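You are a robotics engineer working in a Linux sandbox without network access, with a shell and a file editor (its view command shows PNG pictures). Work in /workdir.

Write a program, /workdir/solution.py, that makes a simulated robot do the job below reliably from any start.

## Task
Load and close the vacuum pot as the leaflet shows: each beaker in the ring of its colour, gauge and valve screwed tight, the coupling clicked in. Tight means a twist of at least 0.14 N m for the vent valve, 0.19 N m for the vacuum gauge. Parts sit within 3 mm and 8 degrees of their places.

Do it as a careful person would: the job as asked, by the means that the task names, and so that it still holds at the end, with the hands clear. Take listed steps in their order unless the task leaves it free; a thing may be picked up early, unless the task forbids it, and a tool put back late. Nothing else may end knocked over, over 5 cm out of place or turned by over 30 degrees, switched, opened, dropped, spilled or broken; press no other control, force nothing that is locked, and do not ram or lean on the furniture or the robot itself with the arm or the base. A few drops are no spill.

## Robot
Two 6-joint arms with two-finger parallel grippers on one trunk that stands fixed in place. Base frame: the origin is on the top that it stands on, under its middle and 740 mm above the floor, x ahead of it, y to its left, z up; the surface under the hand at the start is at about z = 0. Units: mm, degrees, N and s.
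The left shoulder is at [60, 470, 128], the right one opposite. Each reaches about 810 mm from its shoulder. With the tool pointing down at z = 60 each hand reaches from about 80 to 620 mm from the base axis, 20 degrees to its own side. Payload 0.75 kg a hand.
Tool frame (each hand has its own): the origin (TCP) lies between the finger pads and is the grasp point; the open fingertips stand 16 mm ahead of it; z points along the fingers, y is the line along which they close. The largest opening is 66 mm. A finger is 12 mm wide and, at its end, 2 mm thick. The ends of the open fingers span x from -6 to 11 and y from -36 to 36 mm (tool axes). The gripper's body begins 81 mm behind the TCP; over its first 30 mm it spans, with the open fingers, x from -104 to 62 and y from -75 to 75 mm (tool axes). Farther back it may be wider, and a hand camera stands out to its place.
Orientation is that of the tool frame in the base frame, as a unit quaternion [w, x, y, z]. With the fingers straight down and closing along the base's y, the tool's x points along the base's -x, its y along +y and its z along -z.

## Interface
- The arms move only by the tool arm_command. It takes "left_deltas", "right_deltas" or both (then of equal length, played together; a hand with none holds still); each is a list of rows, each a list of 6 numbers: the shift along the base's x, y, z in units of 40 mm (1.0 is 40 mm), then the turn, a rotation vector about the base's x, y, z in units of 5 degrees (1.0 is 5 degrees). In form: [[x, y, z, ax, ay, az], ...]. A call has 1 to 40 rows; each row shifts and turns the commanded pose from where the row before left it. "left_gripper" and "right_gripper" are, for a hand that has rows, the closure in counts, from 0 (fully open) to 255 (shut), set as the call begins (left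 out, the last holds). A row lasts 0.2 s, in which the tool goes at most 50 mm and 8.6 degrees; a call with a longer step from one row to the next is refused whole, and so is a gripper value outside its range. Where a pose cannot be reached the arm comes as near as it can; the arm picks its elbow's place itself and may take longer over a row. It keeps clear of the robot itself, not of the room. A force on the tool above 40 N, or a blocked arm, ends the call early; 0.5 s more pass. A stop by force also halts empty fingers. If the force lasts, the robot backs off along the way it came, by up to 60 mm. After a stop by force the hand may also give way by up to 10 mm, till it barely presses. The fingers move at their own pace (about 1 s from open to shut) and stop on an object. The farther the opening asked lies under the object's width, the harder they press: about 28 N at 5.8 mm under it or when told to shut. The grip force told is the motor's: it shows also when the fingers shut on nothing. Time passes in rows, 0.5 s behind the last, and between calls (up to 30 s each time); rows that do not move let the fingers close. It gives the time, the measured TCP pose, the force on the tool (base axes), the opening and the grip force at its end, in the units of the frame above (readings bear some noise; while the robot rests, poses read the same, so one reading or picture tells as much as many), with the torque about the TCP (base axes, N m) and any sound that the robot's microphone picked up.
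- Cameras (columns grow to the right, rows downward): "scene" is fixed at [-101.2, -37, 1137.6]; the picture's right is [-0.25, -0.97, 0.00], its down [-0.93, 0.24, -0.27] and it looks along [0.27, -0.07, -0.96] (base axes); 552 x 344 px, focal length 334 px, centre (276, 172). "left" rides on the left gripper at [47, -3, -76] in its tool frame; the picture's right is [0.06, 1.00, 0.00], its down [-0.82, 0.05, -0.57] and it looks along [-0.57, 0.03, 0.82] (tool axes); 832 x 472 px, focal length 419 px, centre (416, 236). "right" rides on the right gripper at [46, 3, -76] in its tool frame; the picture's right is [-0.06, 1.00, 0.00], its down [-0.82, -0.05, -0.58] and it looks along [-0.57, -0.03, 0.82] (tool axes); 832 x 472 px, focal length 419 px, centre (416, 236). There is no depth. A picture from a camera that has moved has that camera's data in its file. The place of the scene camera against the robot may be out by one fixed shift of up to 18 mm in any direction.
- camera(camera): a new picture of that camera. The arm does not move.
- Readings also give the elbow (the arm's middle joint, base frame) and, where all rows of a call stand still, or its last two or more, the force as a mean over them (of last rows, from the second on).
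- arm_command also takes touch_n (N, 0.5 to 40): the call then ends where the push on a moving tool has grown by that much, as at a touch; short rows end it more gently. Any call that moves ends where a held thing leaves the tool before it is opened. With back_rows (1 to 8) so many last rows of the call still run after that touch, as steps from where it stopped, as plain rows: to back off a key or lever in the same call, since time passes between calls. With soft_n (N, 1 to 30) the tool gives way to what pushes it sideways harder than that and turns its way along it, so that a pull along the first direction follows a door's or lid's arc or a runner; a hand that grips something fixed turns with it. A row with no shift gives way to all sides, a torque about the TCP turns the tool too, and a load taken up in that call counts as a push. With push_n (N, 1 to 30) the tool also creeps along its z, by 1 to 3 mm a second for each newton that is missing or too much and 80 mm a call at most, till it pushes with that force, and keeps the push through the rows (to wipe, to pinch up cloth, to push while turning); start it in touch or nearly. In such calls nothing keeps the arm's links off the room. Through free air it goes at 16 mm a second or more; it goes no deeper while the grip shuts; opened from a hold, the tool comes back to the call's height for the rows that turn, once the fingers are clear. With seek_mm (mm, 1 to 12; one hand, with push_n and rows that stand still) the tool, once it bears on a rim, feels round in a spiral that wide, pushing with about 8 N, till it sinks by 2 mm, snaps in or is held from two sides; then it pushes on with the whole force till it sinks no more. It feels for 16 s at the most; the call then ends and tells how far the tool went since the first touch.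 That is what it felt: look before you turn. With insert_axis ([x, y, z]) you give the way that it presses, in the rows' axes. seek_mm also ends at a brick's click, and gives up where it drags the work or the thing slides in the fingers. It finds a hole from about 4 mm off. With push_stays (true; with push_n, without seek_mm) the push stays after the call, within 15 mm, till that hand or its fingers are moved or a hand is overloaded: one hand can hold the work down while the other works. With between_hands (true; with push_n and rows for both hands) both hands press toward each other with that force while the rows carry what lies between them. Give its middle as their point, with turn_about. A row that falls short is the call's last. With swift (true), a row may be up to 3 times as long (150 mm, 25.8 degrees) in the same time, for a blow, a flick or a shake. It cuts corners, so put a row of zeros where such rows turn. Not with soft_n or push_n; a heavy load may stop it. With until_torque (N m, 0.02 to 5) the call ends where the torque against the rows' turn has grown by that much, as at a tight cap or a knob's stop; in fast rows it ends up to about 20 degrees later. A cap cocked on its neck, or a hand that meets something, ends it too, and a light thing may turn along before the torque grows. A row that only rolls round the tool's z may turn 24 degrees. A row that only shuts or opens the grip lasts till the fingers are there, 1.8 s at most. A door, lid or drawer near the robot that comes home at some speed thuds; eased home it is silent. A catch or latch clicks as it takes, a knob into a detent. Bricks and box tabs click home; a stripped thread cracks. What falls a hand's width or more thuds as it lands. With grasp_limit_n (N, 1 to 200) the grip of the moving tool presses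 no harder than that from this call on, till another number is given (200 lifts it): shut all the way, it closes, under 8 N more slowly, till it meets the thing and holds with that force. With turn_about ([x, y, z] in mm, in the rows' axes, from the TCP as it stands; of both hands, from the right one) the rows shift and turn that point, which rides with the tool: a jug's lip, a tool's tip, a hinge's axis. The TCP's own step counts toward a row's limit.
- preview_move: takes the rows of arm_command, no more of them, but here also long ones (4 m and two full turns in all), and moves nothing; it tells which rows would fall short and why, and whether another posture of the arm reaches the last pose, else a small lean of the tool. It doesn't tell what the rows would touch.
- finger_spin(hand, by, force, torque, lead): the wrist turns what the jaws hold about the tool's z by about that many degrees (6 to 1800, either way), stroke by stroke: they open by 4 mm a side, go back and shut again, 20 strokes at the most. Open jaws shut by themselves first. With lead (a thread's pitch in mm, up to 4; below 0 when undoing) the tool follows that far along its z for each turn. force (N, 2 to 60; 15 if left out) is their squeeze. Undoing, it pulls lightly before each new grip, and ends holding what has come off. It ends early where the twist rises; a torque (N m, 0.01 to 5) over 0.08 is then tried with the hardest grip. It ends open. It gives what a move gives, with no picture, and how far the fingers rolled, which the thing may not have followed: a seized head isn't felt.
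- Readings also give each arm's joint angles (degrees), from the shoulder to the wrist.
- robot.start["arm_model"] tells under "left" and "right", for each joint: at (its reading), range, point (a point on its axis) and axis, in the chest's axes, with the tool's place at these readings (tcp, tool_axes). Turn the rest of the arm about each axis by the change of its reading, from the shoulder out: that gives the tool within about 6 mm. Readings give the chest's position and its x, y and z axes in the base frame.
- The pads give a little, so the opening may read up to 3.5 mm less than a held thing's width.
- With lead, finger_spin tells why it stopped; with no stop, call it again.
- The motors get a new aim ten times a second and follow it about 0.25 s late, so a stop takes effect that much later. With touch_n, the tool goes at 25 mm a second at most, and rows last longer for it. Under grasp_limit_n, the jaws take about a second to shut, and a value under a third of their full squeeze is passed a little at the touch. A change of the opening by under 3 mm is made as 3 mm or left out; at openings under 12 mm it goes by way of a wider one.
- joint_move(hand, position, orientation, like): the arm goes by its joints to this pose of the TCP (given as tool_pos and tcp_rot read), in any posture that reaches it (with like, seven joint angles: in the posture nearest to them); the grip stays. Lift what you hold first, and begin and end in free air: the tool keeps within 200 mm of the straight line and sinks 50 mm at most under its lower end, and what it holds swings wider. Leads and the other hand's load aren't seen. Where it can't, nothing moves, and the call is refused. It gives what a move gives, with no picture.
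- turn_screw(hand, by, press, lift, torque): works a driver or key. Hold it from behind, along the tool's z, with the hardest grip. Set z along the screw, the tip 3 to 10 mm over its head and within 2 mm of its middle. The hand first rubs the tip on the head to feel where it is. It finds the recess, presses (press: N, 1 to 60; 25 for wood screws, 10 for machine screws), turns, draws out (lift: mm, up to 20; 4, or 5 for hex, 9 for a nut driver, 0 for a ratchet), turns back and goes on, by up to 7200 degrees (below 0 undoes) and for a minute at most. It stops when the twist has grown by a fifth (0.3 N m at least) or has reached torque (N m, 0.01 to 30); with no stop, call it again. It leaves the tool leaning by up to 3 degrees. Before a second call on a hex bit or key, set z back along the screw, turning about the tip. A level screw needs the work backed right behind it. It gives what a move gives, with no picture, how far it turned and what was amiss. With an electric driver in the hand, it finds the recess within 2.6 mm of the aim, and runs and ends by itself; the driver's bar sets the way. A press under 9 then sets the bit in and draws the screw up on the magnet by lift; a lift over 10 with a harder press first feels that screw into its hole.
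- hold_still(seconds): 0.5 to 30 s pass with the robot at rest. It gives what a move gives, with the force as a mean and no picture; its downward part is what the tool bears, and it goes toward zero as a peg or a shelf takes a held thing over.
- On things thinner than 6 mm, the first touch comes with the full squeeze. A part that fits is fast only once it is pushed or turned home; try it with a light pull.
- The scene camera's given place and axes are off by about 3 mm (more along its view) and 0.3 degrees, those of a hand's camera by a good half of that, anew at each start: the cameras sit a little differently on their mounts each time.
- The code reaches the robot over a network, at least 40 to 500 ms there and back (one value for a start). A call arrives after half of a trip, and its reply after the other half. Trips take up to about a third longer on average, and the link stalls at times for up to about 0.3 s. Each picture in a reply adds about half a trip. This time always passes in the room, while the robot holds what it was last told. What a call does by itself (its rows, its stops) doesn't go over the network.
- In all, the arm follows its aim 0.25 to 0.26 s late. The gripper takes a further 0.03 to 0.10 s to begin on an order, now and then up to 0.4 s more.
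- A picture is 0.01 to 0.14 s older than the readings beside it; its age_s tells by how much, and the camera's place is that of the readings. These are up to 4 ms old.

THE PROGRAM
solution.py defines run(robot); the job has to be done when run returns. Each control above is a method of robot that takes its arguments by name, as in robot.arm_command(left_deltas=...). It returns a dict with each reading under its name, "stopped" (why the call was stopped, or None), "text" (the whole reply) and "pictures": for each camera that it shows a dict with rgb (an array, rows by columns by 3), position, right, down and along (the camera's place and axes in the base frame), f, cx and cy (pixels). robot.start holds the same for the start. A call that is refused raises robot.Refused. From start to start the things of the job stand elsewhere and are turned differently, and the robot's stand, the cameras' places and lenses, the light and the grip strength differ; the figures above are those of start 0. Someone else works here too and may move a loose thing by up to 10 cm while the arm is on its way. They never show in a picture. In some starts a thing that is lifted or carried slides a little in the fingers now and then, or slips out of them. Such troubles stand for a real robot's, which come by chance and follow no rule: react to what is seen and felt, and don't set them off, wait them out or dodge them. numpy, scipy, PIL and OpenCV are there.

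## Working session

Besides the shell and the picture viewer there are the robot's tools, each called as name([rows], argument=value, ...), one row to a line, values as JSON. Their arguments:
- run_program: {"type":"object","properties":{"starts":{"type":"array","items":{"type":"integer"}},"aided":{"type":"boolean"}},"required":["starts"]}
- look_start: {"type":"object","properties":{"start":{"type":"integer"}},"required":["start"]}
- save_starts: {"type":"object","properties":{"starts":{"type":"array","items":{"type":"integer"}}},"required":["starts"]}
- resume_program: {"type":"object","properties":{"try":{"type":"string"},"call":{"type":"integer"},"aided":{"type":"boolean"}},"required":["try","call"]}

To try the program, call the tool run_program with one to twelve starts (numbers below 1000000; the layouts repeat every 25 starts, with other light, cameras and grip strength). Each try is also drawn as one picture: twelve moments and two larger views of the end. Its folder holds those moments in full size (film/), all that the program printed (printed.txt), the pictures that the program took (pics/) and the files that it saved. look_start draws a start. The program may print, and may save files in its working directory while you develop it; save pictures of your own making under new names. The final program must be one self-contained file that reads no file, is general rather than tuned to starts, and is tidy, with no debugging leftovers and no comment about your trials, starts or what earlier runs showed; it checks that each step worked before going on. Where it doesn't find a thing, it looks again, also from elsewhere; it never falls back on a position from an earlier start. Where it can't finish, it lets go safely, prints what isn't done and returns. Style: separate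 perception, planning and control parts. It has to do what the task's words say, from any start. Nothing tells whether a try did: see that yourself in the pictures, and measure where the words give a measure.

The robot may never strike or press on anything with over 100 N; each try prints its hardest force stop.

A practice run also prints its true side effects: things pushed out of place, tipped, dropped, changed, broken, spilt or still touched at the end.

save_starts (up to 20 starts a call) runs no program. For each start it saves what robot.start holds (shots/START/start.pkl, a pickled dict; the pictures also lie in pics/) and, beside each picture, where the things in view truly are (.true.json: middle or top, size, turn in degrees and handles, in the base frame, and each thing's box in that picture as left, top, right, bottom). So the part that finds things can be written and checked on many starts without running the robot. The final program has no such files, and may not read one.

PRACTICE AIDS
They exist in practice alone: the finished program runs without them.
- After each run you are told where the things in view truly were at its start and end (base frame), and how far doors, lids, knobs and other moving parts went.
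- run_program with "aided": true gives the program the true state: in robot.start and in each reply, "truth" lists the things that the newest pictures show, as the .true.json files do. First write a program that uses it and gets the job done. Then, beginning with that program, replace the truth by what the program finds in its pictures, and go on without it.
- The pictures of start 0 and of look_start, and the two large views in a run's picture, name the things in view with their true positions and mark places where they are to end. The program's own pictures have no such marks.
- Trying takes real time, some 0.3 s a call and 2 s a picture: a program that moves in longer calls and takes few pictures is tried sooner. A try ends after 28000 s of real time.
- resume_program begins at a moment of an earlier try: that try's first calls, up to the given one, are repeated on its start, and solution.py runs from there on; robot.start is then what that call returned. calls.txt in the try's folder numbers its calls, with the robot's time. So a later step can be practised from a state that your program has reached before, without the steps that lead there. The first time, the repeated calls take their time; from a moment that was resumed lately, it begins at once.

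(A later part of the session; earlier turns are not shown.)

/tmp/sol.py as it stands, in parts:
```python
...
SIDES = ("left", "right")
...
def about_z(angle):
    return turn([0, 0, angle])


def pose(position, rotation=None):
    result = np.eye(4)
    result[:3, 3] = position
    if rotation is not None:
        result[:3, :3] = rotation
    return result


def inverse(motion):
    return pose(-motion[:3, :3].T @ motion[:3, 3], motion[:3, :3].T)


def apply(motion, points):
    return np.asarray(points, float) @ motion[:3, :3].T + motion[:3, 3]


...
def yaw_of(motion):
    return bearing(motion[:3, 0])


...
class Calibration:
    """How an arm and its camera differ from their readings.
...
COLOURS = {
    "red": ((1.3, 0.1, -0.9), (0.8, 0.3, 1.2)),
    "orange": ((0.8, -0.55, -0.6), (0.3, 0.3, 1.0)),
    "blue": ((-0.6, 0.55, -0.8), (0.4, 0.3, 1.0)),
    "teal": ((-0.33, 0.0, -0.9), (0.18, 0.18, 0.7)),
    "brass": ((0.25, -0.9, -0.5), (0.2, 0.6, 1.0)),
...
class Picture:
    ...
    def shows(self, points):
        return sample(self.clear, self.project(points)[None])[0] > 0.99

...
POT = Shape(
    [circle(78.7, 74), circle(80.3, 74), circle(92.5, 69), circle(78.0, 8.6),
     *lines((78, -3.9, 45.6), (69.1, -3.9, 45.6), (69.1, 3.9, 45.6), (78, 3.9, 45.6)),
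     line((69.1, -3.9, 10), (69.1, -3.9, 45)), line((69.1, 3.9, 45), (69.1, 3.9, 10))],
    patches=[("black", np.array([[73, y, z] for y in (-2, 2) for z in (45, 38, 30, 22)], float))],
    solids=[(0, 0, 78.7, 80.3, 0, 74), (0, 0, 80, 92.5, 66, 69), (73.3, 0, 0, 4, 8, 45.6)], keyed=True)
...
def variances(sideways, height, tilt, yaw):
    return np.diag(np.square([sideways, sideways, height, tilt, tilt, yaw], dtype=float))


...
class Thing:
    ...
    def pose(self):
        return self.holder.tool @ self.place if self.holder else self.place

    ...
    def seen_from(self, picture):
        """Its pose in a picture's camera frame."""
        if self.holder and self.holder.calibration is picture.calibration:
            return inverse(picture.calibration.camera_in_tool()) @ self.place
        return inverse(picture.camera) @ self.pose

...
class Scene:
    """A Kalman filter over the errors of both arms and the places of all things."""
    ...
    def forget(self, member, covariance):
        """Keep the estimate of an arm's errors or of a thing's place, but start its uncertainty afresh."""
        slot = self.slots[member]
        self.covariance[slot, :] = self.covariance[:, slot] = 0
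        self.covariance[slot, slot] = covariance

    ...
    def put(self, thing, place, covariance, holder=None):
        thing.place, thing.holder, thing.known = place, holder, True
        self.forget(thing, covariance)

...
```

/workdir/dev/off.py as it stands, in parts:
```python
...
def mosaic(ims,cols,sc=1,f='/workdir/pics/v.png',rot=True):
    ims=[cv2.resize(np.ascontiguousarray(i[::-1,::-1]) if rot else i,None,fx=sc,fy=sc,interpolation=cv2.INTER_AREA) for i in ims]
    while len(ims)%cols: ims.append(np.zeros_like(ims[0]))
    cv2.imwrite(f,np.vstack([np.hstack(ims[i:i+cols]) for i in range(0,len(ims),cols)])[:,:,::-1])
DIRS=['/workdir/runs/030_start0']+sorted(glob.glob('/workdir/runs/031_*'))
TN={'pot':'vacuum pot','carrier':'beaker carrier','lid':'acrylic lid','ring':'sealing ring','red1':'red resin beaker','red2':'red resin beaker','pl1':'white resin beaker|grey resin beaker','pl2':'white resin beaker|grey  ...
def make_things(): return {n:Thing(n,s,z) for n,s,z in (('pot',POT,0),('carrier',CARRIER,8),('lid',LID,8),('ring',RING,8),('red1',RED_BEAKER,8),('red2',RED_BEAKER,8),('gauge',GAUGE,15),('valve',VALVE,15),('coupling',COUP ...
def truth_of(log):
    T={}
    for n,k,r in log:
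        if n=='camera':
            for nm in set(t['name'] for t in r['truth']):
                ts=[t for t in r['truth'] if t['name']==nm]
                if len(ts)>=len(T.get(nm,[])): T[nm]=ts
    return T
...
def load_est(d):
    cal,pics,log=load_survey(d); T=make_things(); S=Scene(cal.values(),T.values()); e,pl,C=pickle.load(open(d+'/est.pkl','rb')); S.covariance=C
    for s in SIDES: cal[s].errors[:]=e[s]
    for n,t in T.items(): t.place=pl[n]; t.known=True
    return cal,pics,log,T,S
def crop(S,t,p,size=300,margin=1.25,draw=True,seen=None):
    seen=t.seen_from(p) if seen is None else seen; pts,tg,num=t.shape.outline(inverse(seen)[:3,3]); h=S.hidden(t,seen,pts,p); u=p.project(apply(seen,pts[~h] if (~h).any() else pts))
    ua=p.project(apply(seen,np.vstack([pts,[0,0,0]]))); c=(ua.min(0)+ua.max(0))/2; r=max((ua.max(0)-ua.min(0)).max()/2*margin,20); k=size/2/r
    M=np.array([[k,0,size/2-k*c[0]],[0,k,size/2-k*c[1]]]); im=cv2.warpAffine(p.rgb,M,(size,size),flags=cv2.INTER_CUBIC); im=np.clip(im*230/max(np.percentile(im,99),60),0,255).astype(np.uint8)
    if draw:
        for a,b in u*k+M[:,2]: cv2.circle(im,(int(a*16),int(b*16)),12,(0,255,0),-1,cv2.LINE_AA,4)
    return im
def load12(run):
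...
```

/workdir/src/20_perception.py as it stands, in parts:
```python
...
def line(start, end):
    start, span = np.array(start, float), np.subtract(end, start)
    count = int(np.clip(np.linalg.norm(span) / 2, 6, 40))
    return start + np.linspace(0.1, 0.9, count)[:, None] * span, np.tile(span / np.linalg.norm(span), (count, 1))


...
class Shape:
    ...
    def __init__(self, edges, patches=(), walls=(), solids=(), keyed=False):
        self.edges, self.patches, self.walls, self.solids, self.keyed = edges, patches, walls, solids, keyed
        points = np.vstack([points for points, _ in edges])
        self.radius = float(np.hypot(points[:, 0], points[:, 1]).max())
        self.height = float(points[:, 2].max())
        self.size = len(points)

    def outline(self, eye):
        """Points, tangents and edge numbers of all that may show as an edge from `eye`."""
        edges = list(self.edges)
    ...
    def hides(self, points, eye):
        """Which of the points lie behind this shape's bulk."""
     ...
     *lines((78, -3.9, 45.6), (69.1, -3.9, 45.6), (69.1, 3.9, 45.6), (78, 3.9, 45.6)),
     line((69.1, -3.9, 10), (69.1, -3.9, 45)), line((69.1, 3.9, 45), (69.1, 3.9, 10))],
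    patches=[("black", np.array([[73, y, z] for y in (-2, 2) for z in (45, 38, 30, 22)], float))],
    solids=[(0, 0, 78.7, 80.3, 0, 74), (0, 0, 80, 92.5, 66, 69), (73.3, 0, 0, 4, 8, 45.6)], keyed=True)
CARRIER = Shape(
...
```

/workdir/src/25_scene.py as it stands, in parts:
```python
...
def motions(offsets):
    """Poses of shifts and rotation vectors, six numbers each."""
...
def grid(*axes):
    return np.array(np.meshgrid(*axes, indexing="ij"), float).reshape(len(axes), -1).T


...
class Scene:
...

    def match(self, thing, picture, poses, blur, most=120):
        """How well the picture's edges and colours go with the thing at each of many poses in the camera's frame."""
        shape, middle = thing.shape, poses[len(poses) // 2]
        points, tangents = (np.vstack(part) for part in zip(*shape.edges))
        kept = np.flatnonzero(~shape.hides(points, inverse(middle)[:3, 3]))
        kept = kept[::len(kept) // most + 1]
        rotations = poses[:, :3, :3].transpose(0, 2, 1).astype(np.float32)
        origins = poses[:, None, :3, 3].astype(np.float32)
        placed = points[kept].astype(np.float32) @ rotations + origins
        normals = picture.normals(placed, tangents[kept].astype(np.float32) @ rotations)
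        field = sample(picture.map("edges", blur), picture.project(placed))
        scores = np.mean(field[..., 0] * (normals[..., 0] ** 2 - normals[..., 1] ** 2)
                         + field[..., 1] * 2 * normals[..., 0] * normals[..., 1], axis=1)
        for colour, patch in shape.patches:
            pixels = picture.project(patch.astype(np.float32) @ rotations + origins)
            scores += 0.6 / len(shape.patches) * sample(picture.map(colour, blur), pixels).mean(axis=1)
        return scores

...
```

```bash
cd /workdir; cat src/30_control.py; cat dev/off.py; cat /tmp/t1.py
```

```text
# --------------------------------------------------------------------------------------
# Control
# --------------------------------------------------------------------------------------

FULL_OPENING = 66.0
FIRM = 200.0


def read_joints(reply, side):
    """The six joint angles, refined by the more finely told TCP pose."""
    told = np.delete(np.array(reply[side + "_joint angles"], float), 2)
    w, x, y, z = reply[side + "_tcp_rot"]
    tool = pose(reply[side + "_tool_pos"], Rotation.from_quat([x, y, z, w]).as_matrix())
    nominal = forward(side, told)[0]
    weights = 1 / np.array([0.1, 0.1, 0.1, 0.06, 0.06, 0.06])
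    slopes = weights[:, None] * jacobian(side, told, nominal[:3, 3])
    misfit = weights * pose_error(nominal, tool)
    return told + np.linalg.solve(slopes.T @ slopes + np.eye(6) / 0.04 ** 2, slopes.T @ misfit)


class Arm:
    """One arm, steered in true coordinates.

    Each joint sags under gravity and sticks within a dead band round its aim. The arm's
    aim is therefore set ahead of the wanted angles by the expected lag.
    """

    JUMP = np.array([0.08, 0.15, 0.12, 0.12, 0.13, 0.12])

    def __init__(self, robot, calibration):
        self.robot = robot
        self.side = calibration.side
        self.calibration = calibration
        self.load = 0.0
        self.bias = np.zeros(6)
        self._read(robot.start)
        self._take_aim()

    @property
    def tool(self):
        return self.calibration.tool(self.joints)

    def _read(self, reply):
        self.joints = read_joints(reply, self.side)
        self.force = np.array(reply[self.side + "_ft_force"], float)
        self.twist = float(reply[self.side + "_ft_torque"][2])
        self.opening = float(reply[self.side + "_gripper_width"])
        self.squeeze = float(reply[self.side + "_finger_force"])
        self.report = reply["text"]

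    def _take_aim(self):
        """Give the arm a known aim at the place where it stands."""
        self.aim, self.drive = self.joints + self._lag(self.joints)[0], np.zeros(6)
        tool = forward(self.side, self.aim)[0]
        x, y, z, w = Rotation.from_matrix(tool[:3, :3]).as_quat()
        self._read(self.robot.joint_move(hand=self.side, position=tool[:3, 3].tolist(), orientation=[w, x, y, z]))

    def _lag(self, joints):
        """Middle and half width of each joint's dead band."""
        tool, points, axes = forward(self.side, joints)
        masses = ((1, 0.79, 0.25 * points[1] + 0.75 * points[2]), (2, 0.74, 0.37 * points[2] + 0.63 * points[3]),
                  (5, 0.8, apply(tool, [15, 0, -115])), (5, self.load, tool[:3, 3]))
        lift, elbow = (sum(np.cross(centre - points[j], [0, 0, -9.81e-3 * mass]) @ axes[j]
                           for link, mass, centre in masses if link >= j) for j in (1, 2))
        middle = np.array([0, -0.185 * lift, -0.1 * elbow, 0, 0, 0]) + self.bias
        return middle, np.array([0.16, 0.55 + 0.055 * abs(lift), 0.42, 0.18, 0.22, 0.18])

    def _send(self, aims, opening=None, row_turn=8.3, **options):
        """Play the joint aims as rows; returns why the robot stopped, if it did."""
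        rows = []
        last = forward(self.side, self.aim)[0]
        for aim in aims:
            following = forward(self.side, aim)[0]
            step = pose_error(last, following)
            parts = int(max(np.linalg.norm(step[:3]) / 48, np.linalg.norm(step[3:]) / row_turn)) + 1
            rows += [(step / parts / [40, 40, 40, 5, 5, 5]).tolist()] * parts
            last = following
        if opening is not None:
            options[self.side + "_gripper"] = int(round(255 * (1 - np.clip(opening / FULL_OPENING, 0, 1))))
        for first in range(0, len(rows), 40):
            reply = self.robot.arm_command(**{self.side + "_deltas": rows[first:first + 40]}, **options)
            self._read(reply)
            if reply["stopped"]:
                self.aim, self.drive = self.joints.copy(), np.zeros(6)
                return reply["stopped"]
            if "out of reach" in self.report:
                self._take_aim()
                return "out of reach"
        self.aim = np.array(aims[-1])
        return None

    def _follow(self, path, free=True):
        """Lead the joints along a path, allowing for sag and dead bands."""
        start, start_lag, start_drive = self.joints, self.aim - self.joints, self.drive
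        start_middle = self._lag(start)[0]
        reached, drive, travel, aims = start.copy(), start_drive.copy(), np.zeros(6), []
        for joints in path:
            moving = np.abs(joints - reached) > 0.03
            drive[moving] = np.sign(joints - reached)[moving]
            travel[moving] += np.abs(joints - reached)[moving]
            reached[moving] = joints[moving]
            middle, half = self._lag(joints)
            near = start_lag + middle - start_middle + 0.7 * half * (drive - start_drive)
            share = 1 - np.exp(-(travel / 0.6) ** 2)
            aims.append(reached + share * (middle + drive * half) + (1 - share) * near)
        stopped = self._send(aims)
        if stopped:
            raise Setback(f"the {self.side} arm was stopped: {stopped}")
        stuck = (np.abs(self.joints - start) < 0.04) & (travel > 0.04)
        self.drive = drive * np.where(stuck, 0.7, 1.0)
        if free:
            self.bias[1:3] += (0.15 * share * np.clip(reached - self.joints, -0.6, 0.6))[1:3]
        if np.abs(self.joints - reached).max() > 6:
            raise Setback(f"the {self.side} arm did not get where it was sent")

    def reaches(self, goal):
        return within_range(self.calibration.joints(goal))

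    def is_free(self, goal):
        """Whether the arm can get to a pose without meeting the robot itself."""
        if not self.reaches(goal):
            return False
        joints = self.calibration.joints(goal)
        middle, half = self._lag(joints)
        step = pose_error(forward(self.side, self.aim)[0], forward(self.side, joints + middle + half * np.sign(joints - self.joints))[0])
        reply = self.robot.preview_move(**{self.side + "_deltas": [(step / [40, 40, 40, 5, 5, 5]).tolist()]})
        return "fall short" not in reply["text"]

    def move(self, goal, speed=35.0, free=True):
        """Go to a pose in a straight line, easing in and out; `speed` is in mm a row."""
        if not self.reaches(goal):
            raise Setback(f"the {self.side} arm cannot reach {np.round(goal[:3, 3])}")
        start, swing = self.tool[:3, 3], self.calibration.joints(goal) - self.joints
        rows = int(1.5 * max(np.linalg.norm(goal[:3, 3] - start), np.abs(swing).max() * 4.5) / speed) + 1
        phase = np.arange(1, rows + 1) / rows
        path = [self.calibration.joints(pose(start + (goal[:3, 3] - start) * part,
                                             self.calibration.tool(self.joints + swing * part)[:3, :3]))
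                for part in phase ** 2 * (3 - 2 * phase)]
        self._follow(path, free)

    def nudge(self, goal, slack, point=(0, 0, 0), free=True):
        """A small move made with as few joints as will do, since each joint that moves adds its own jump.

        `slack` is what may be off: sideways and in height (mm), in tilt and in heading (degrees).
        """
        weights = 1 / np.array(slack, float)[[0, 0, 1, 2, 2, 3]]
        error = weights * pose_error(self.tool, goal, point)
        place = apply(forward(self.side, self.joints)[0], point)
        slopes = weights[:, None] * jacobian(self.side, self.joints, place)
        scatter = (self.JUMP * np.linalg.norm(slopes, axis=0)) ** 2
        options = []
        for used in itertools.product((0.0, 1.0), repeat=6):
            step = np.linalg.lstsq(slopes * used, error, rcond=None)[0]
            if np.abs(step).max() > 0.03:
                options.append((np.sum((error - slopes @ step) ** 2) + scatter @ used, step))
        if options:
            self._follow([self.joints + min(options, key=lambda option: option[0])[1]], free)

    def is_at(self, goal, slack, point=(0, 0, 0)):
        error = pose_error(self.tool, goal, point)
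        sizes = np.hypot(*error[:2]), abs(error[2]), np.hypot(*error[3:5]), abs(error[5])
        return bool(np.all(np.less(sizes, slack)))

    def settle(self, goal, slack, point=(0, 0, 0), tries=10):
        for _ in range(tries):
            if self.is_at(goal, slack, point):
                return
            self.nudge(goal, slack, point)

    def grip(self, opening, limit=FIRM, rows=1):
        """Set the fingers. The aim goes to the middle of the dead bands, where the arm neither pushes nor moves."""
        stopped = self._send([self.joints + self._lag(self.joints)[0]] * rows, opening, grasp_limit_n=limit)
        self.drive = np.zeros(6)
        if stopped:
            raise Setback(f"the {self.side} hand was stopped: {stopped}")

    def roll(self, angle, step=22.0, sink=0.0, **options):
        """Roll the wrist clockwise, as seen from above, while the aim sinks by `sink`."""
        rows = int(abs(angle) / step) + 1
        lowered = solve_joints(self.side, shifted(forward(self.side, self.aim)[0], [0, 0, -sink]))
        change = np.r_[(lowered - self.aim)[:5], angle * MIRROR[self.side]]
        aims = [self.aim + change * (row + 1) / rows for row in range(rows)]
        self.drive[5] = np.sign(change[5])
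        return self._send(aims, row_turn=23.5, **options)
import pickle,glob,sys,time,os
src=''.join(open(f).read() for f in sorted(glob.glob('/workdir/src/*.py')))
open('/tmp/sol.py','w').write(src); sys.path.insert(0,'/tmp')
exec(compile(src,'/tmp/sol.py','exec'))
np.set_printoptions(suppress=True,linewidth=220,precision=2)
def load_survey(d):
    log=pickle.load(open(d+'/log.pkl','rb')); st=log[0][2]
    cal={s:Calibration(s,inverse(forward(s,read_joints(st,s))[0])@camera_pose(st['pictures'][s])) for s in SIDES}
    pics=[];last=st
    for n,k,r in log:
        if 'left_tool_pos' in r: last=r
        if n=='camera' and k['camera']!='scene':
            s=k['camera']; p=Picture(r['pictures'][s],cal[s],last[s+'_gripper_width']); p.truth=r.get('truth'); p.last=last; pics.append(p)
    return cal,pics,log
def overlay(p,items,sc=1):
    im=cv2.resize(p.rgb.astype(np.uint8),None,fx=sc,fy=sc,interpolation=cv2.INTER_CUBIC)
    for u,col in items:
        for a,b in (u+.5)*sc-.5:
            if abs(a)<9000 and abs(b)<9000: cv2.circle(im,(int(a*16),int(b*16)),10,col,-1,cv2.LINE_AA,4)
    return im
def mosaic(ims,cols,sc=1,f='/workdir/pics/v.png',rot=True):
    ims=[cv2.resize(np.ascontiguousarray(i[::-1,::-1]) if rot else i,None,fx=sc,fy=sc,interpolation=cv2.INTER_AREA) for i in ims]
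    while len(ims)%cols: ims.append(np.zeros_like(ims[0]))
    cv2.imwrite(f,np.vstack([np.hstack(ims[i:i+cols]) for i in range(0,len(ims),cols)])[:,:,::-1])
DIRS=['/workdir/runs/030_start0']+sorted(glob.glob('/workdir/runs/031_*'))
TN={'pot':'vacuum pot','carrier':'beaker carrier','lid':'acrylic lid','ring':'sealing ring','red1':'red resin beaker','red2':'red resin beaker','pl1':'white resin beaker|grey resin beaker','pl2':'white resin beaker|grey resin beaker','gauge':'vacuum gauge','valve':'vent valve','coupling':'hose coupling'}
def make_things(): return {n:Thing(n,s,z) for n,s,z in (('pot',POT,0),('carrier',CARRIER,8),('lid',LID,8),('ring',RING,8),('red1',RED_BEAKER,8),('red2',RED_BEAKER,8),('gauge',GAUGE,15),('valve',VALVE,15),('coupling',COUPLING,11),('pl1',PLAIN_BEAKER,8),('pl2',PLAIN_BEAKER,8))}
def truth_of(log):
    T={}
    for n,k,r in log:
        if n=='camera':
            for nm in set(t['name'] for t in r['truth']):
                ts=[t for t in r['truth'] if t['name']==nm]
                if len(ts)>=len(T.get(nm,[])): T[nm]=ts
    return T
def compare(T,tr):
    A=[];B=[];Y=[];N=[]
    for n,t in T.items():
        if not t.known: continue
        c=min((x for nm in TN[n].split('|') for x in tr[nm]),key=lambda x:np.hypot(*(np.array(x['centre'][:2])-t.position[:2]))); A.append(t.position[:2]);B.append(c['centre'][:2]);N.append(n);Y.append(wrap(yaw_of(t.pose)-c['yaw']-90) if t.shape.keyed else np.nan)
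    A=np.array(A)@[1,1j];B=np.array(B)@[1,1j]; w=np.ones(len(A))
    for i in range(5):
        a,b=np.average(A,weights=w),np.average(B,weights=w); r=np.sum(w*(B-b)*np.conj(A-a)); r/=abs(r); e=(A-a)*r+b-B; w=1/(1+abs(e)**2)
    return {n:(x,y+np.degrees(np.angle(r))) for n,x,y in zip(N,e,Y)}
def load_est(d):
    cal,pics,log=load_survey(d); T=make_things(); S=Scene(cal.values(),T.values()); e,pl,C=pickle.load(open(d+'/est.pkl','rb')); S.covariance=C
    for s in SIDES: cal[s].errors[:]=e[s]
    for n,t in T.items(): t.place=pl[n]; t.known=True
    return cal,pics,log,T,S
def crop(S,t,p,size=300,margin=1.25,draw=True,seen=None):
    seen=t.seen_from(p) if seen is None else seen; pts,tg,num=t.shape.outline(inverse(seen)[:3,3]); h=S.hidden(t,seen,pts,p); u=p.project(apply(seen,pts[~h] if (~h).any() else pts))
    ua=p.project(apply(seen,np.vstack([pts,[0,0,0]]))); c=(ua.min(0)+ua.max(0))/2; r=max((ua.max(0)-ua.min(0)).max()/2*margin,20); k=size/2/r
    M=np.array([[k,0,size/2-k*c[0]],[0,k,size/2-k*c[1]]]); im=cv2.warpAffine(p.rgb,M,(size,size),flags=cv2.INTER_CUBIC); im=np.clip(im*230/max(np.percentile(im,99),60),0,255).astype(np.uint8)
    if draw:
        for a,b in u*k+M[:,2]: cv2.circle(im,(int(a*16),int(b*16)),12,(0,255,0),-1,cv2.LINE_AA,4)
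    return im
def load12(run):
    st=pickle.load(open('/workdir/shots/12/start.pkl','rb')); log=pickle.load(open(glob.glob('/workdir/runs/%03d_*'%run)[0]+'/log.pkl','rb'))
    cal={s:Calibration(s,inverse(forward(s,read_joints(st,s))[0])@camera_pose(st['pictures'][s])) for s in SIDES}
    pics=[];last=log[0][2]
    for i,(n,k,r) in enumerate(log):
        if 'left_tool_pos' in r: last=r
        if n=='camera' and k['camera']!='scene' and 'left_tool_pos' in last:
            s=k['camera']; p=Picture(r['pictures'][s],cal[s],last[s+'_gripper_width']); p.truth=r.get('truth'); p.last=last; p.i=i; pics.append(p)
    return cal,pics,log
exec(open('/workdir/dev/off.py').read())
for d in DIRS[int(sys.argv[1]):int(sys.argv[2])]:
    cal,pics,log=load_survey(d); T=make_things(); S=Scene(cal.values(),T.values()); t0=time.time(); out=''
    P={s:[p for p in pics if p.calibration.side==s] for s in SIDES}
    for side,th in (('left','carrier'),('right','ring')):
        T[th].place=pose([150,-250*MIRROR[side],8]); S.calibrate(T[th],P[side])
    for n,t in T.items():
        side='left' if n in('carrier','lid') else 'right'
        if n=='ring': continue
        if n!='carrier': S.put(t,pose([150,-250*MIRROR[side] if n!='pot' else 0,t.foot_z]),STANDING); t.known=False
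        ok=S.discover(t,P[side],SEARCH_REACH if n!='carrier' else 5); out+=' %s%s%s'%(n[:3],'' if ok else '!!',S.last[:2])
    t1=time.time(); S.reconcile(pics,3); S.reconcile(pics,1)
    c=compare(T,truth_of(log)); print(d[-3:],'t %.0f %.0f'%(t1-t0,time.time()-t1),out.replace('0.','.').replace(', ','/')); print('    err',' '.join('%.1f'%abs(e)+('/%.1f'%y if y==y else '') for e,y in c.values()),'n',len(S.log),'rej',[(t.name,int(s)) for t,_,s in S.log if s>S.GATE],'med %.1f'%np.median([s for _,_,s in S.log]))
    pickle.dump(({s:cal[s].errors for s in SIDES},{n:t.place for n,t in T.items()},S.covariance),open(d+'/est.pkl','wb'))
```

```bash
cd /workdir; cat dev/tools.py; cat dev/e20.py
```

```text
import pickle
np.set_printoptions(suppress=True,linewidth=220,precision=2)
class Rec:
    def __init__(s,robot):
        s.r=robot; s.log=[('start',{},robot.start)]; s.start=robot.start; s.Refused=robot.Refused; s.clock=0
    def __getattr__(s,n):
        def f(**k):
            rep=getattr(s.r,n)(**k); s.log.append((n,k,rep)); s.clock=rep.get('clock',s.clock); return rep
        return f
    def note(s,**k): s.log.append(('note',k,{}))
    def save(s): pickle.dump(s.log,open('log.pkl','wb'))
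CAL12={'right':[.25,.23,-.47,-1.02,-1.04,-.78,-5.08,1.74,-.79,-.06,-.21,1.08,1.61,-.75,.07,-.15,-.03],'left':[-.55,-.1,-.06,1.94,1.97,1.33,6.34,2.51,.84,.03,.13,1.02,.62,-.48,-.13,-.02,-.02]}
def arm12(robot,side):
    c=Calibration(side,np.eye(4)); c.errors=np.array(CAL12[side]); return Arm(robot,c)
def P_(x,y,z,h,p=0): return tool_pose([x,y,z],h,p)
def truth(robot,*names):
    for t in robot.camera(camera='scene')['truth']:
        if any(n in t['name'] for n in names) and 'leaflet' not in t['name'] and 'board' not in t['name']: print('  TRUE',t['name'],t['centre'],t['yaw'],t['tilt'],t['foot_top_z'])
def extra(A): return [l for l in A.report.split('\n') if not l.startswith(('left','right','chest','clock'))] or ''
def show(A,T=None,tag=''):
    print(A.side[0],tag,A.tool[:3,3].round(1),'e',(-pose_error(A.tool,T)).round(1) if T is not None else '','q5 %.1f'%A.joints[5],'lag',(A.aim-A.joints-A._lag(A.joints)[0]).round(2),'f',A.force,A.twist,'w',A.opening,A.squeeze,A.robot.clock,extra(A))
def rebase(A,dz=0):
    T=shifted(forward(A.side,A.joints)[0],[0,0,dz]); x,y,z,w=Rotation.from_matrix(T[:3,:3]).as_quat()
    rep=A.robot.joint_move(hand=A.side,position=T[:3,3].tolist(),orientation=[w,x,y,z]); A._read(rep); A.aim=solve_joints(A.side,T); A.drive=np.zeros(6); show(A,None,'rebase')
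VIEWS=[((150,-280,10),-90,0,300),((170,-280,10),-40,15,280),((150,-260,10),0,-10,330),((150,-240,10),60,-20,330),((190,-20,40),70,-10,290),((190,-20,40),120,-5,260),((120,-240,10),135,0,300),((120,-260,10),190,-10,320)]
def cam_pose(p): 
    u,_,v=np.linalg.svd(np.array([p['right'],p['down'],p['along']]).T); return pose(p['position'],u@v)
def view_pose(cal,target,h,p,d):
    T=tool_pose([0,0,0],h,p); C=T@cal.camera_in_tool(); return shifted(T,np.array(target)-C[:3,3]-d*C[:3,2])
def run(robot):
    robot=Rec(robot)
    try:
        robot.camera(camera='scene')
        for side in SIDES:
            mount=inverse(forward(side,read_joints(robot.start,side))[0])@cam_pose(robot.start['pictures'][side])
            A=Arm(robot,Calibration(side,mount)); m=MIRROR[side]; home=A.tool
            for t,h,p,d in VIEWS:
                T=view_pose(A.calibration,(t[0],t[1]*m,t[2]),h*m,p,d)
                try: A.move(T,45)
                except Setback as e: print(e)
                A._send([A.aim]); show(A,T); robot.camera(camera=side)
            A.move(P_(230,-330*m,250,30*m),45); show(A)
        robot.camera(camera='scene')
    finally: robot.save()
```

```bash
cd /workdir; export OMP_NUM_THREADS=1 OPENBLAS_NUM_THREADS=1; cat > /tmp/t2.py <<'E'
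exec(open('/workdir/dev/off.py').read())
ims=[]
for d in (DIRS[0],DIRS[7]):
    cal,pics,log,T,S=load_est(d); tr=truth_of(log); t=T['pot']
    y=tr['vacuum pot'][0]['yaw']+90; print(yaw_of(t.place),y)
    t.place=pose(t.position,about_z(y))
    ps=[p for p in pics if p.shows(apply(t.seen_from(p),[[0,0,40.]]))[0]]
    print([ (pics.index(p)) for p in ps])
    for p in ps[:4]: ims.append(crop(S,t,p,380,1.1))
mosaic(ims,4,rot=False)
E
python /tmp/t2.py
```

```text
155.2429017423207 -3.0
[4, 5, 11, 12, 13, 15]
168.49794624658622 7.0
[4, 5, 12, 13, 15]
```

View /workdir/pics/v.png

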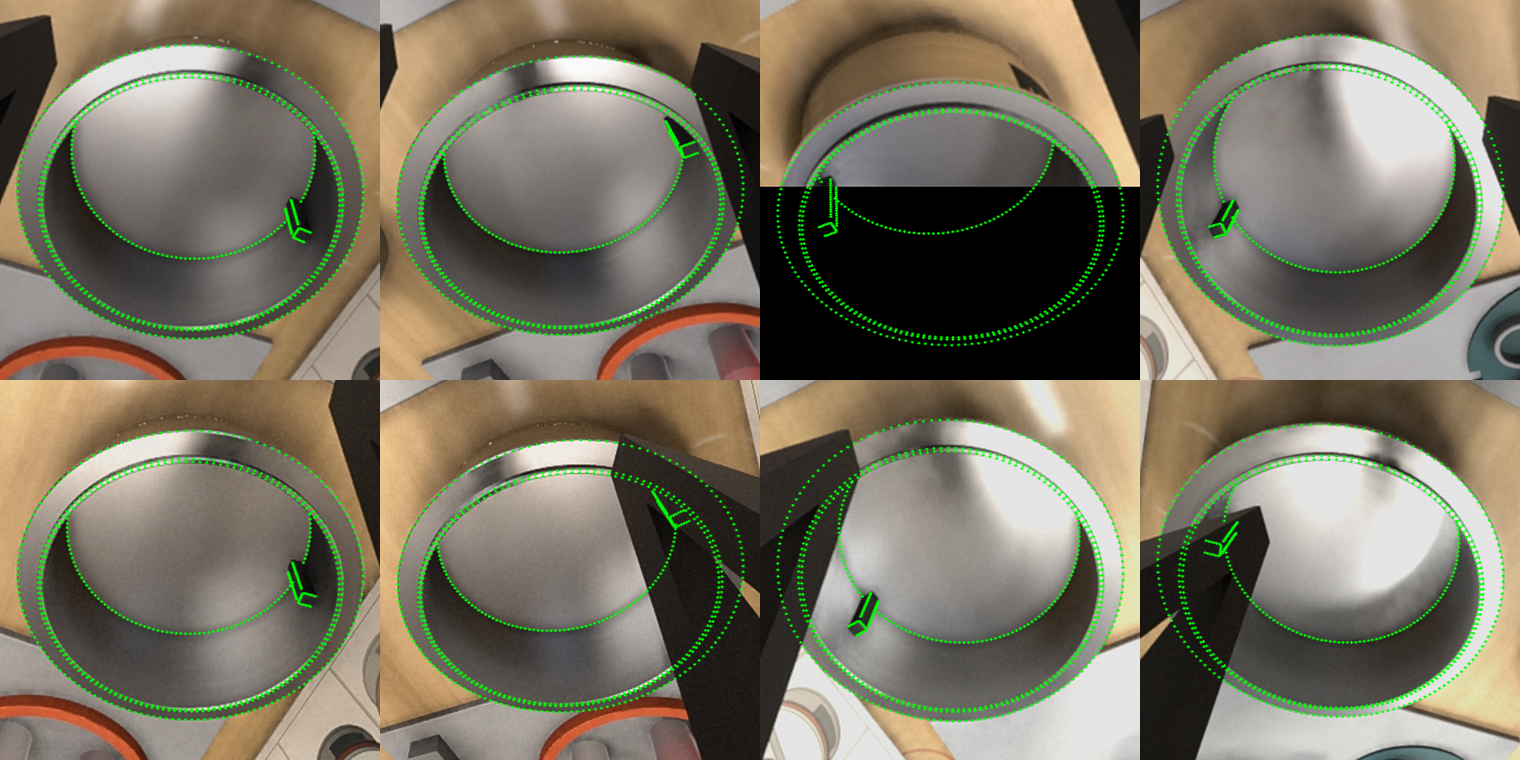

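```bash
cd /workdir; export OMP_NUM_THREADS=1 OPENBLAS_NUM_THREADS=1; python - <<'E'
import re
s=open('src/25_scene.py').read()
s=s.replace('''    def match(self, thing, picture, poses, blur, most=120):''','''    def match(self, thing, picture, poses, blur):''')
s=s.replace('''        points, tangents = (np.vstack(part) for part in zip(*shape.edges))
        kept = np.flatnonzero(~shape.hides(points, inverse(middle)[:3, 3]))
        kept = kept[::len(kept) // most + 1]
''','''        points, tangents = shape.sketch
        kept = ~shape.hides(points, inverse(middle)[:3, 3])
''')
open('src/25_scene.py','w').write(s)
s=open('src/20_perception.py').read()
s=s.replace('''        self.size = len(points)
''','''        self.size = len(points)
        self.sketch = [np.vstack([part[np.linspace(0, len(part), int(1.8 * len(part) ** 0.5), False, dtype=int)]
                                  for part in parts]) for parts in zip(*edges)]
''')
s=s.replace('''     line((69.1, -3.9, 10), (69.1, -3.9, 45)), line((69.1, 3.9, 45), (69.1, 3.9, 10))],''','''     *(line((x, y, 10), (x, y, 45)) for x in (69.1, 78) for y in (-3.9, 3.9))],''')
open('src/20_perception.py','w').write(s)
E
cat > /tmp/t2.py <<'E'
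exec(open('/workdir/dev/off.py').read())
for d in DIRS[:3]+DIRS[7:10]:
    cal,pics,log,T,S=load_est(d); tr=truth_of(log); t=T['pot']
    y=tr['vacuum pot'][0]['yaw']+90
    t.place=pose(t.position,about_z(y))
    ys=np.arange(-180,180,2.); 
    for blur in (1,2.5):
        sc=sum(S.match(t,p,t.seen_from(p)@motions(grid(0,0,0,0,0,ys)),blur) for p in pics); sc-=np.median(sc)
        o=np.where(abs(ys)>12,sc,-9); print(d[-3:],blur,'best',ys[np.argmax(sc)],'%.2f'%sc.max(),'other',ys[np.argmax(o)],'%.2f'%o.max(), '| at0 %.2f'%sc[90])
E
python /tmp/t2.py
```

```text
rt0 1 best 0.0 2.23 other 158.0 1.65 | at0 2.23
rt0 2.5 best 0.0 1.90 other 158.0 1.67 | at0 1.90
101 1 best 0.0 1.78 other 160.0 1.66 | at0 1.78
101 2.5 best 160.0 1.65 other 160.0 1.65 | at0 1.51
102 1 best -2.0 2.37 other 162.0 1.41 | at0 2.36
102 2.5 best -2.0 2.06 other 162.0 1.31 | at0 2.00
107 1 best 0.0 1.06 other 164.0 0.92 | at0 1.06
107 2.5 best 164.0 0.94 other 164.0 0.94 | at0 0.84
108 1 best 162.0 1.30 other 162.0 1.30 | at0 1.28
108 2.5 best 160.0 1.27 other 160.0 1.27 | at0 1.07
109 1 best 164.0 1.85 other 164.0 1.85 | at0 1.68
109 2.5 best 160.0 1.81 other 160.0 1.81 | at0 1.41
```

```bash
cd /workdir; export OMP_NUM_THREADS=1 OPENBLAS_NUM_THREADS=1; cat > /tmp/t2.py <<'E'
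exec(open('/workdir/dev/off.py').read())
base=list(POT.patches)
COLOURS['steel']=((0,0,-0.3),(0.3,0.3,0.9))
side=np.array([[x,y,z] for x,y in ((73,12),(73,-12),(62,0)) for z in (40,25,12)],float)
for d in DIRS[:3]+DIRS[7:10]:
    cal,pics,log,T,S=load_est(d); tr=truth_of(log); t=T['pot']
    y=tr['vacuum pot'][0]['yaw']+90
    t.place=pose(t.position,about_z(y))
    ys=np.arange(-180,180,2.); out=d[-3:]
    for pt in ([],base+[('steel',side)]):
      POT.patches=pt
      for blur in (1,2.5):
        sc=sum(S.match(t,p,t.seen_from(p)@motions(grid(0,0,0,0,0,ys)),blur) for p in pics); sc-=np.median(sc)
        o=np.where(abs(ys)>12,sc,-9); out+=' | %d %.2f / %d %.2f'%(ys[np.argmax(sc)],sc.max(),ys[np.argmax(o)],o.max())
    print(out)
E
python /tmp/t2.py
```

```text
rt0 | 0 0.87 / -14 0.22 | 0 0.56 / 168 0.21 | 162 1.41 / 162 1.41 | 162 1.44 / 162 1.44
101 | 0 0.80 / -14 0.30 | 0 0.51 / -14 0.22 | 162 1.71 / 162 1.71 | 162 1.67 / 162 1.67
102 | 0 0.95 / -14 0.18 | 0 0.61 / 168 0.18 | 0 1.57 / 172 0.94 | -2 1.24 / 170 0.91
107 | 0 0.48 / -14 0.15 | 0 0.30 / -14 0.12 | 164 0.74 / 164 0.74 | 164 0.73 / 164 0.73
108 | 0 0.53 / 170 0.20 | 0 0.33 / 172 0.21 | 166 1.46 / 166 1.46 | 166 1.42 / 166 1.42
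109 | 0 0.63 / 164 0.16 | 0 0.39 / 164 0.17 | 166 1.65 / 166 1.65 | 166 1.59 / 166 1.59
```

```bash
cd /workdir; export OMP_NUM_THREADS=1 OPENBLAS_NUM_THREADS=1; python - <<'E'
s=open('src/20_perception.py').read()
s=s.replace('''    patches=[("black", np.array([[73, y, z] for y in (-2, 2) for z in (45, 38, 30, 22)], float))],
''','')
open('src/20_perception.py','w').write(s)
E
cat > /tmp/t2.py <<'E'
exec(open('/workdir/dev/off.py').read())
ims=[]
for run,idx in ((13,(2,5,7,4)),(18,(1,4,6,3)),(28,(1,2,4,6))):
    cal,pics,log=load12(run)
    for i in idx:
        p=pics[i]; print(run,i,p.calibration.side,p.last[p.calibration.side+'_tool_pos']); ims.append(p.rgb.astype(np.uint8)[:,116:716])
mosaic(ims,4,0.65)
E
python /tmp/t2.py
```

```text
13 2 right [38.6, -273.3, 52.4]
13 5 right [182.6, -27.0, 176.1]
13 7 right [183.4, -27.2, 147.2]
13 4 left [161.8, 161.9, 142.4]
18 1 right [38.8, -199.8, 52.8]
18 4 right [185.4, 32.2, 157.6]
18 6 right [186.0, 32.8, 149.9]
18 3 left [167.1, 219.5, 125.1]
28 1 right [39.0, -343.4, 44.1]
28 2 right [38.6, -344.2, 201.2]
28 4 right [178.1, -82.3, 149.4]
28 6 right [179.6, -81.7, 152.6]
```

View /workdir/pics/v.png

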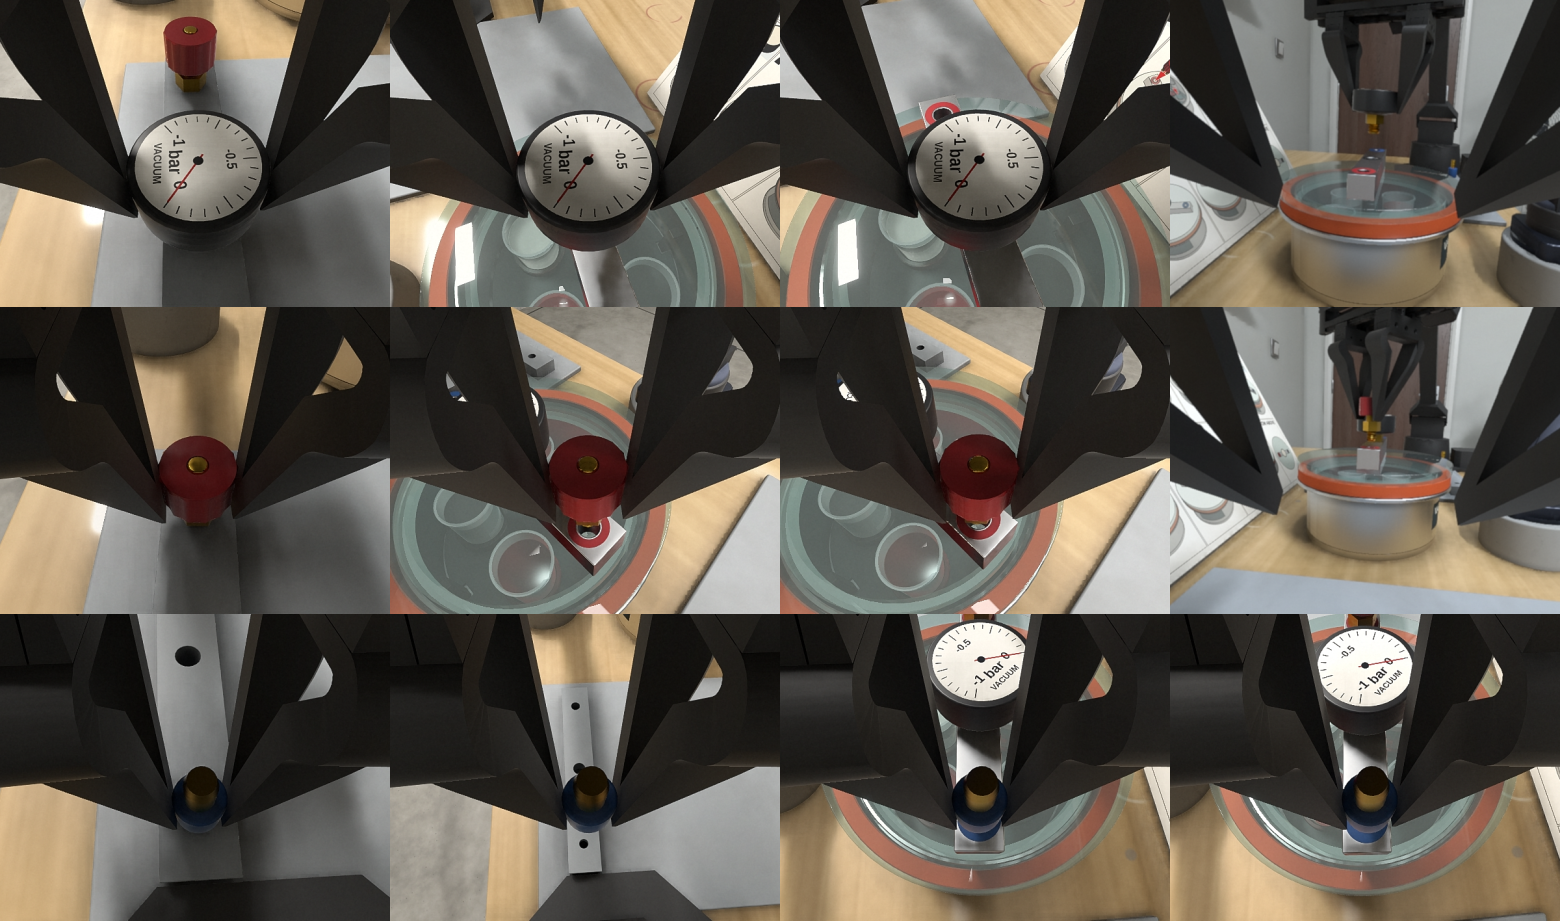

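```bash
cd /workdir; export OMP_NUM_THREADS=1 OPENBLAS_NUM_THREADS=1; cat >> dev/off.py <<'E'
CAL12={'right':[.25,.23,-.47,-1.02,-1.04,-.78,-5.08,1.74,-.79,-.06,-.21,1.08,1.61,-.75,.07,-.15,-.03],'left':[-.55,-.1,-.06,1.94,1.97,1.33,6.34,2.51,.84,.03,.13,1.02,.62,-.48,-.13,-.02,-.02]}
def scene12(run):
    cal,pics,log=load12(run); T=make_things(); S=Scene(cal.values(),T.values())
    for s in SIDES: cal[s].errors[:]=CAL12[s]; S.forget(cal[s],np.diag((Calibration.SPREAD*0.1)**2))
    return cal,pics,log,T,S
def resid(si,names=None):
    num,res,q,scale,u,n=si.detail; out=[]
    for k in np.unique(num):
        m=(num==k)&(q>0); out.append('%d:%d/%d %+.2f~%.2f'%(k,m.sum(),(num==k).sum(),np.median(res[m]/scale[m]) if m.any() else 0,np.std(res[m]/scale[m]) if m.any() else 0))
    return ' '.join(out)
E
cat > /tmp/t2.py <<'E'
exec(open('/workdir/dev/off.py').read())
ims=[]
for run,name,idx in ((13,'gauge',(0,2,5,4)),(18,'valve',(0,1,4,3)),(28,'coupling',(0,1,2,4))):
    cal,pics,log,T,S=scene12(run); t=T[name]
    for i in idx:
        p=pics[i]; c=[x for x in p.truth if x['name']==TN[name]]
        if not c: print('none',run,i); ims.append(np.zeros((380,380,3),np.uint8)); continue
        c=c[0]; print(run,i,c['centre'],c['tilt'],c['foot_top_z'],c['size'])
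        S.put(t,pose([*c['centre'][:2],c['foot_top_z'][0]]),variances(1,.7,1.5,1))
        ims.append(crop(S,t,p,380,1.3))
mosaic(ims,4)
E
python /tmp/t2.py
```

```text
13 0 [35.0, -265.0, 36.0] 0 [15.0, 57.0] [46.0, 46.0, 42.0]
13 2 [34.0, -265.0, 36.0] 1 [15.0, 57.0] [46.0, 46.0, 42.0]
13 5 [180.0, -20.0, 159.0] 1 [137.0, 180.0] [46.0, 46.0, 42.0]
13 4 [180.0, -20.0, 159.0] 1 [137.0, 180.0] [46.0, 46.0, 42.0]
18 0 [35.0, -191.0, 36.0] 0 [15.0, 57.0] [26.0, 26.0, 42.0]
18 1 [34.0, -191.0, 36.0] 1 [15.0, 57.0] [26.0, 26.0, 42.0]
18 4 [181.0, 37.0, 140.0] 1 [119.0, 161.0] [26.0, 26.0, 42.0]
18 3 [181.0, 37.0, 140.0] 1 [119.0, 161.0] [26.0, 26.0, 42.0]
28 0 [35.0, -341.0, 37.0] 0 [11.0, 63.0] [18.0, 18.0, 52.0]
28 1 [36.0, -341.0, 37.0] 0 [11.0, 63.0] [18.0, 18.0, 52.0]
28 2 [35.0, -341.0, 195.0] 1 [169.0, 222.0] [18.0, 18.0, 52.0]
28 4 [175.0, -81.0, 142.0] 0 [116.0, 168.0] [18.0, 18.0, 52.0]
```

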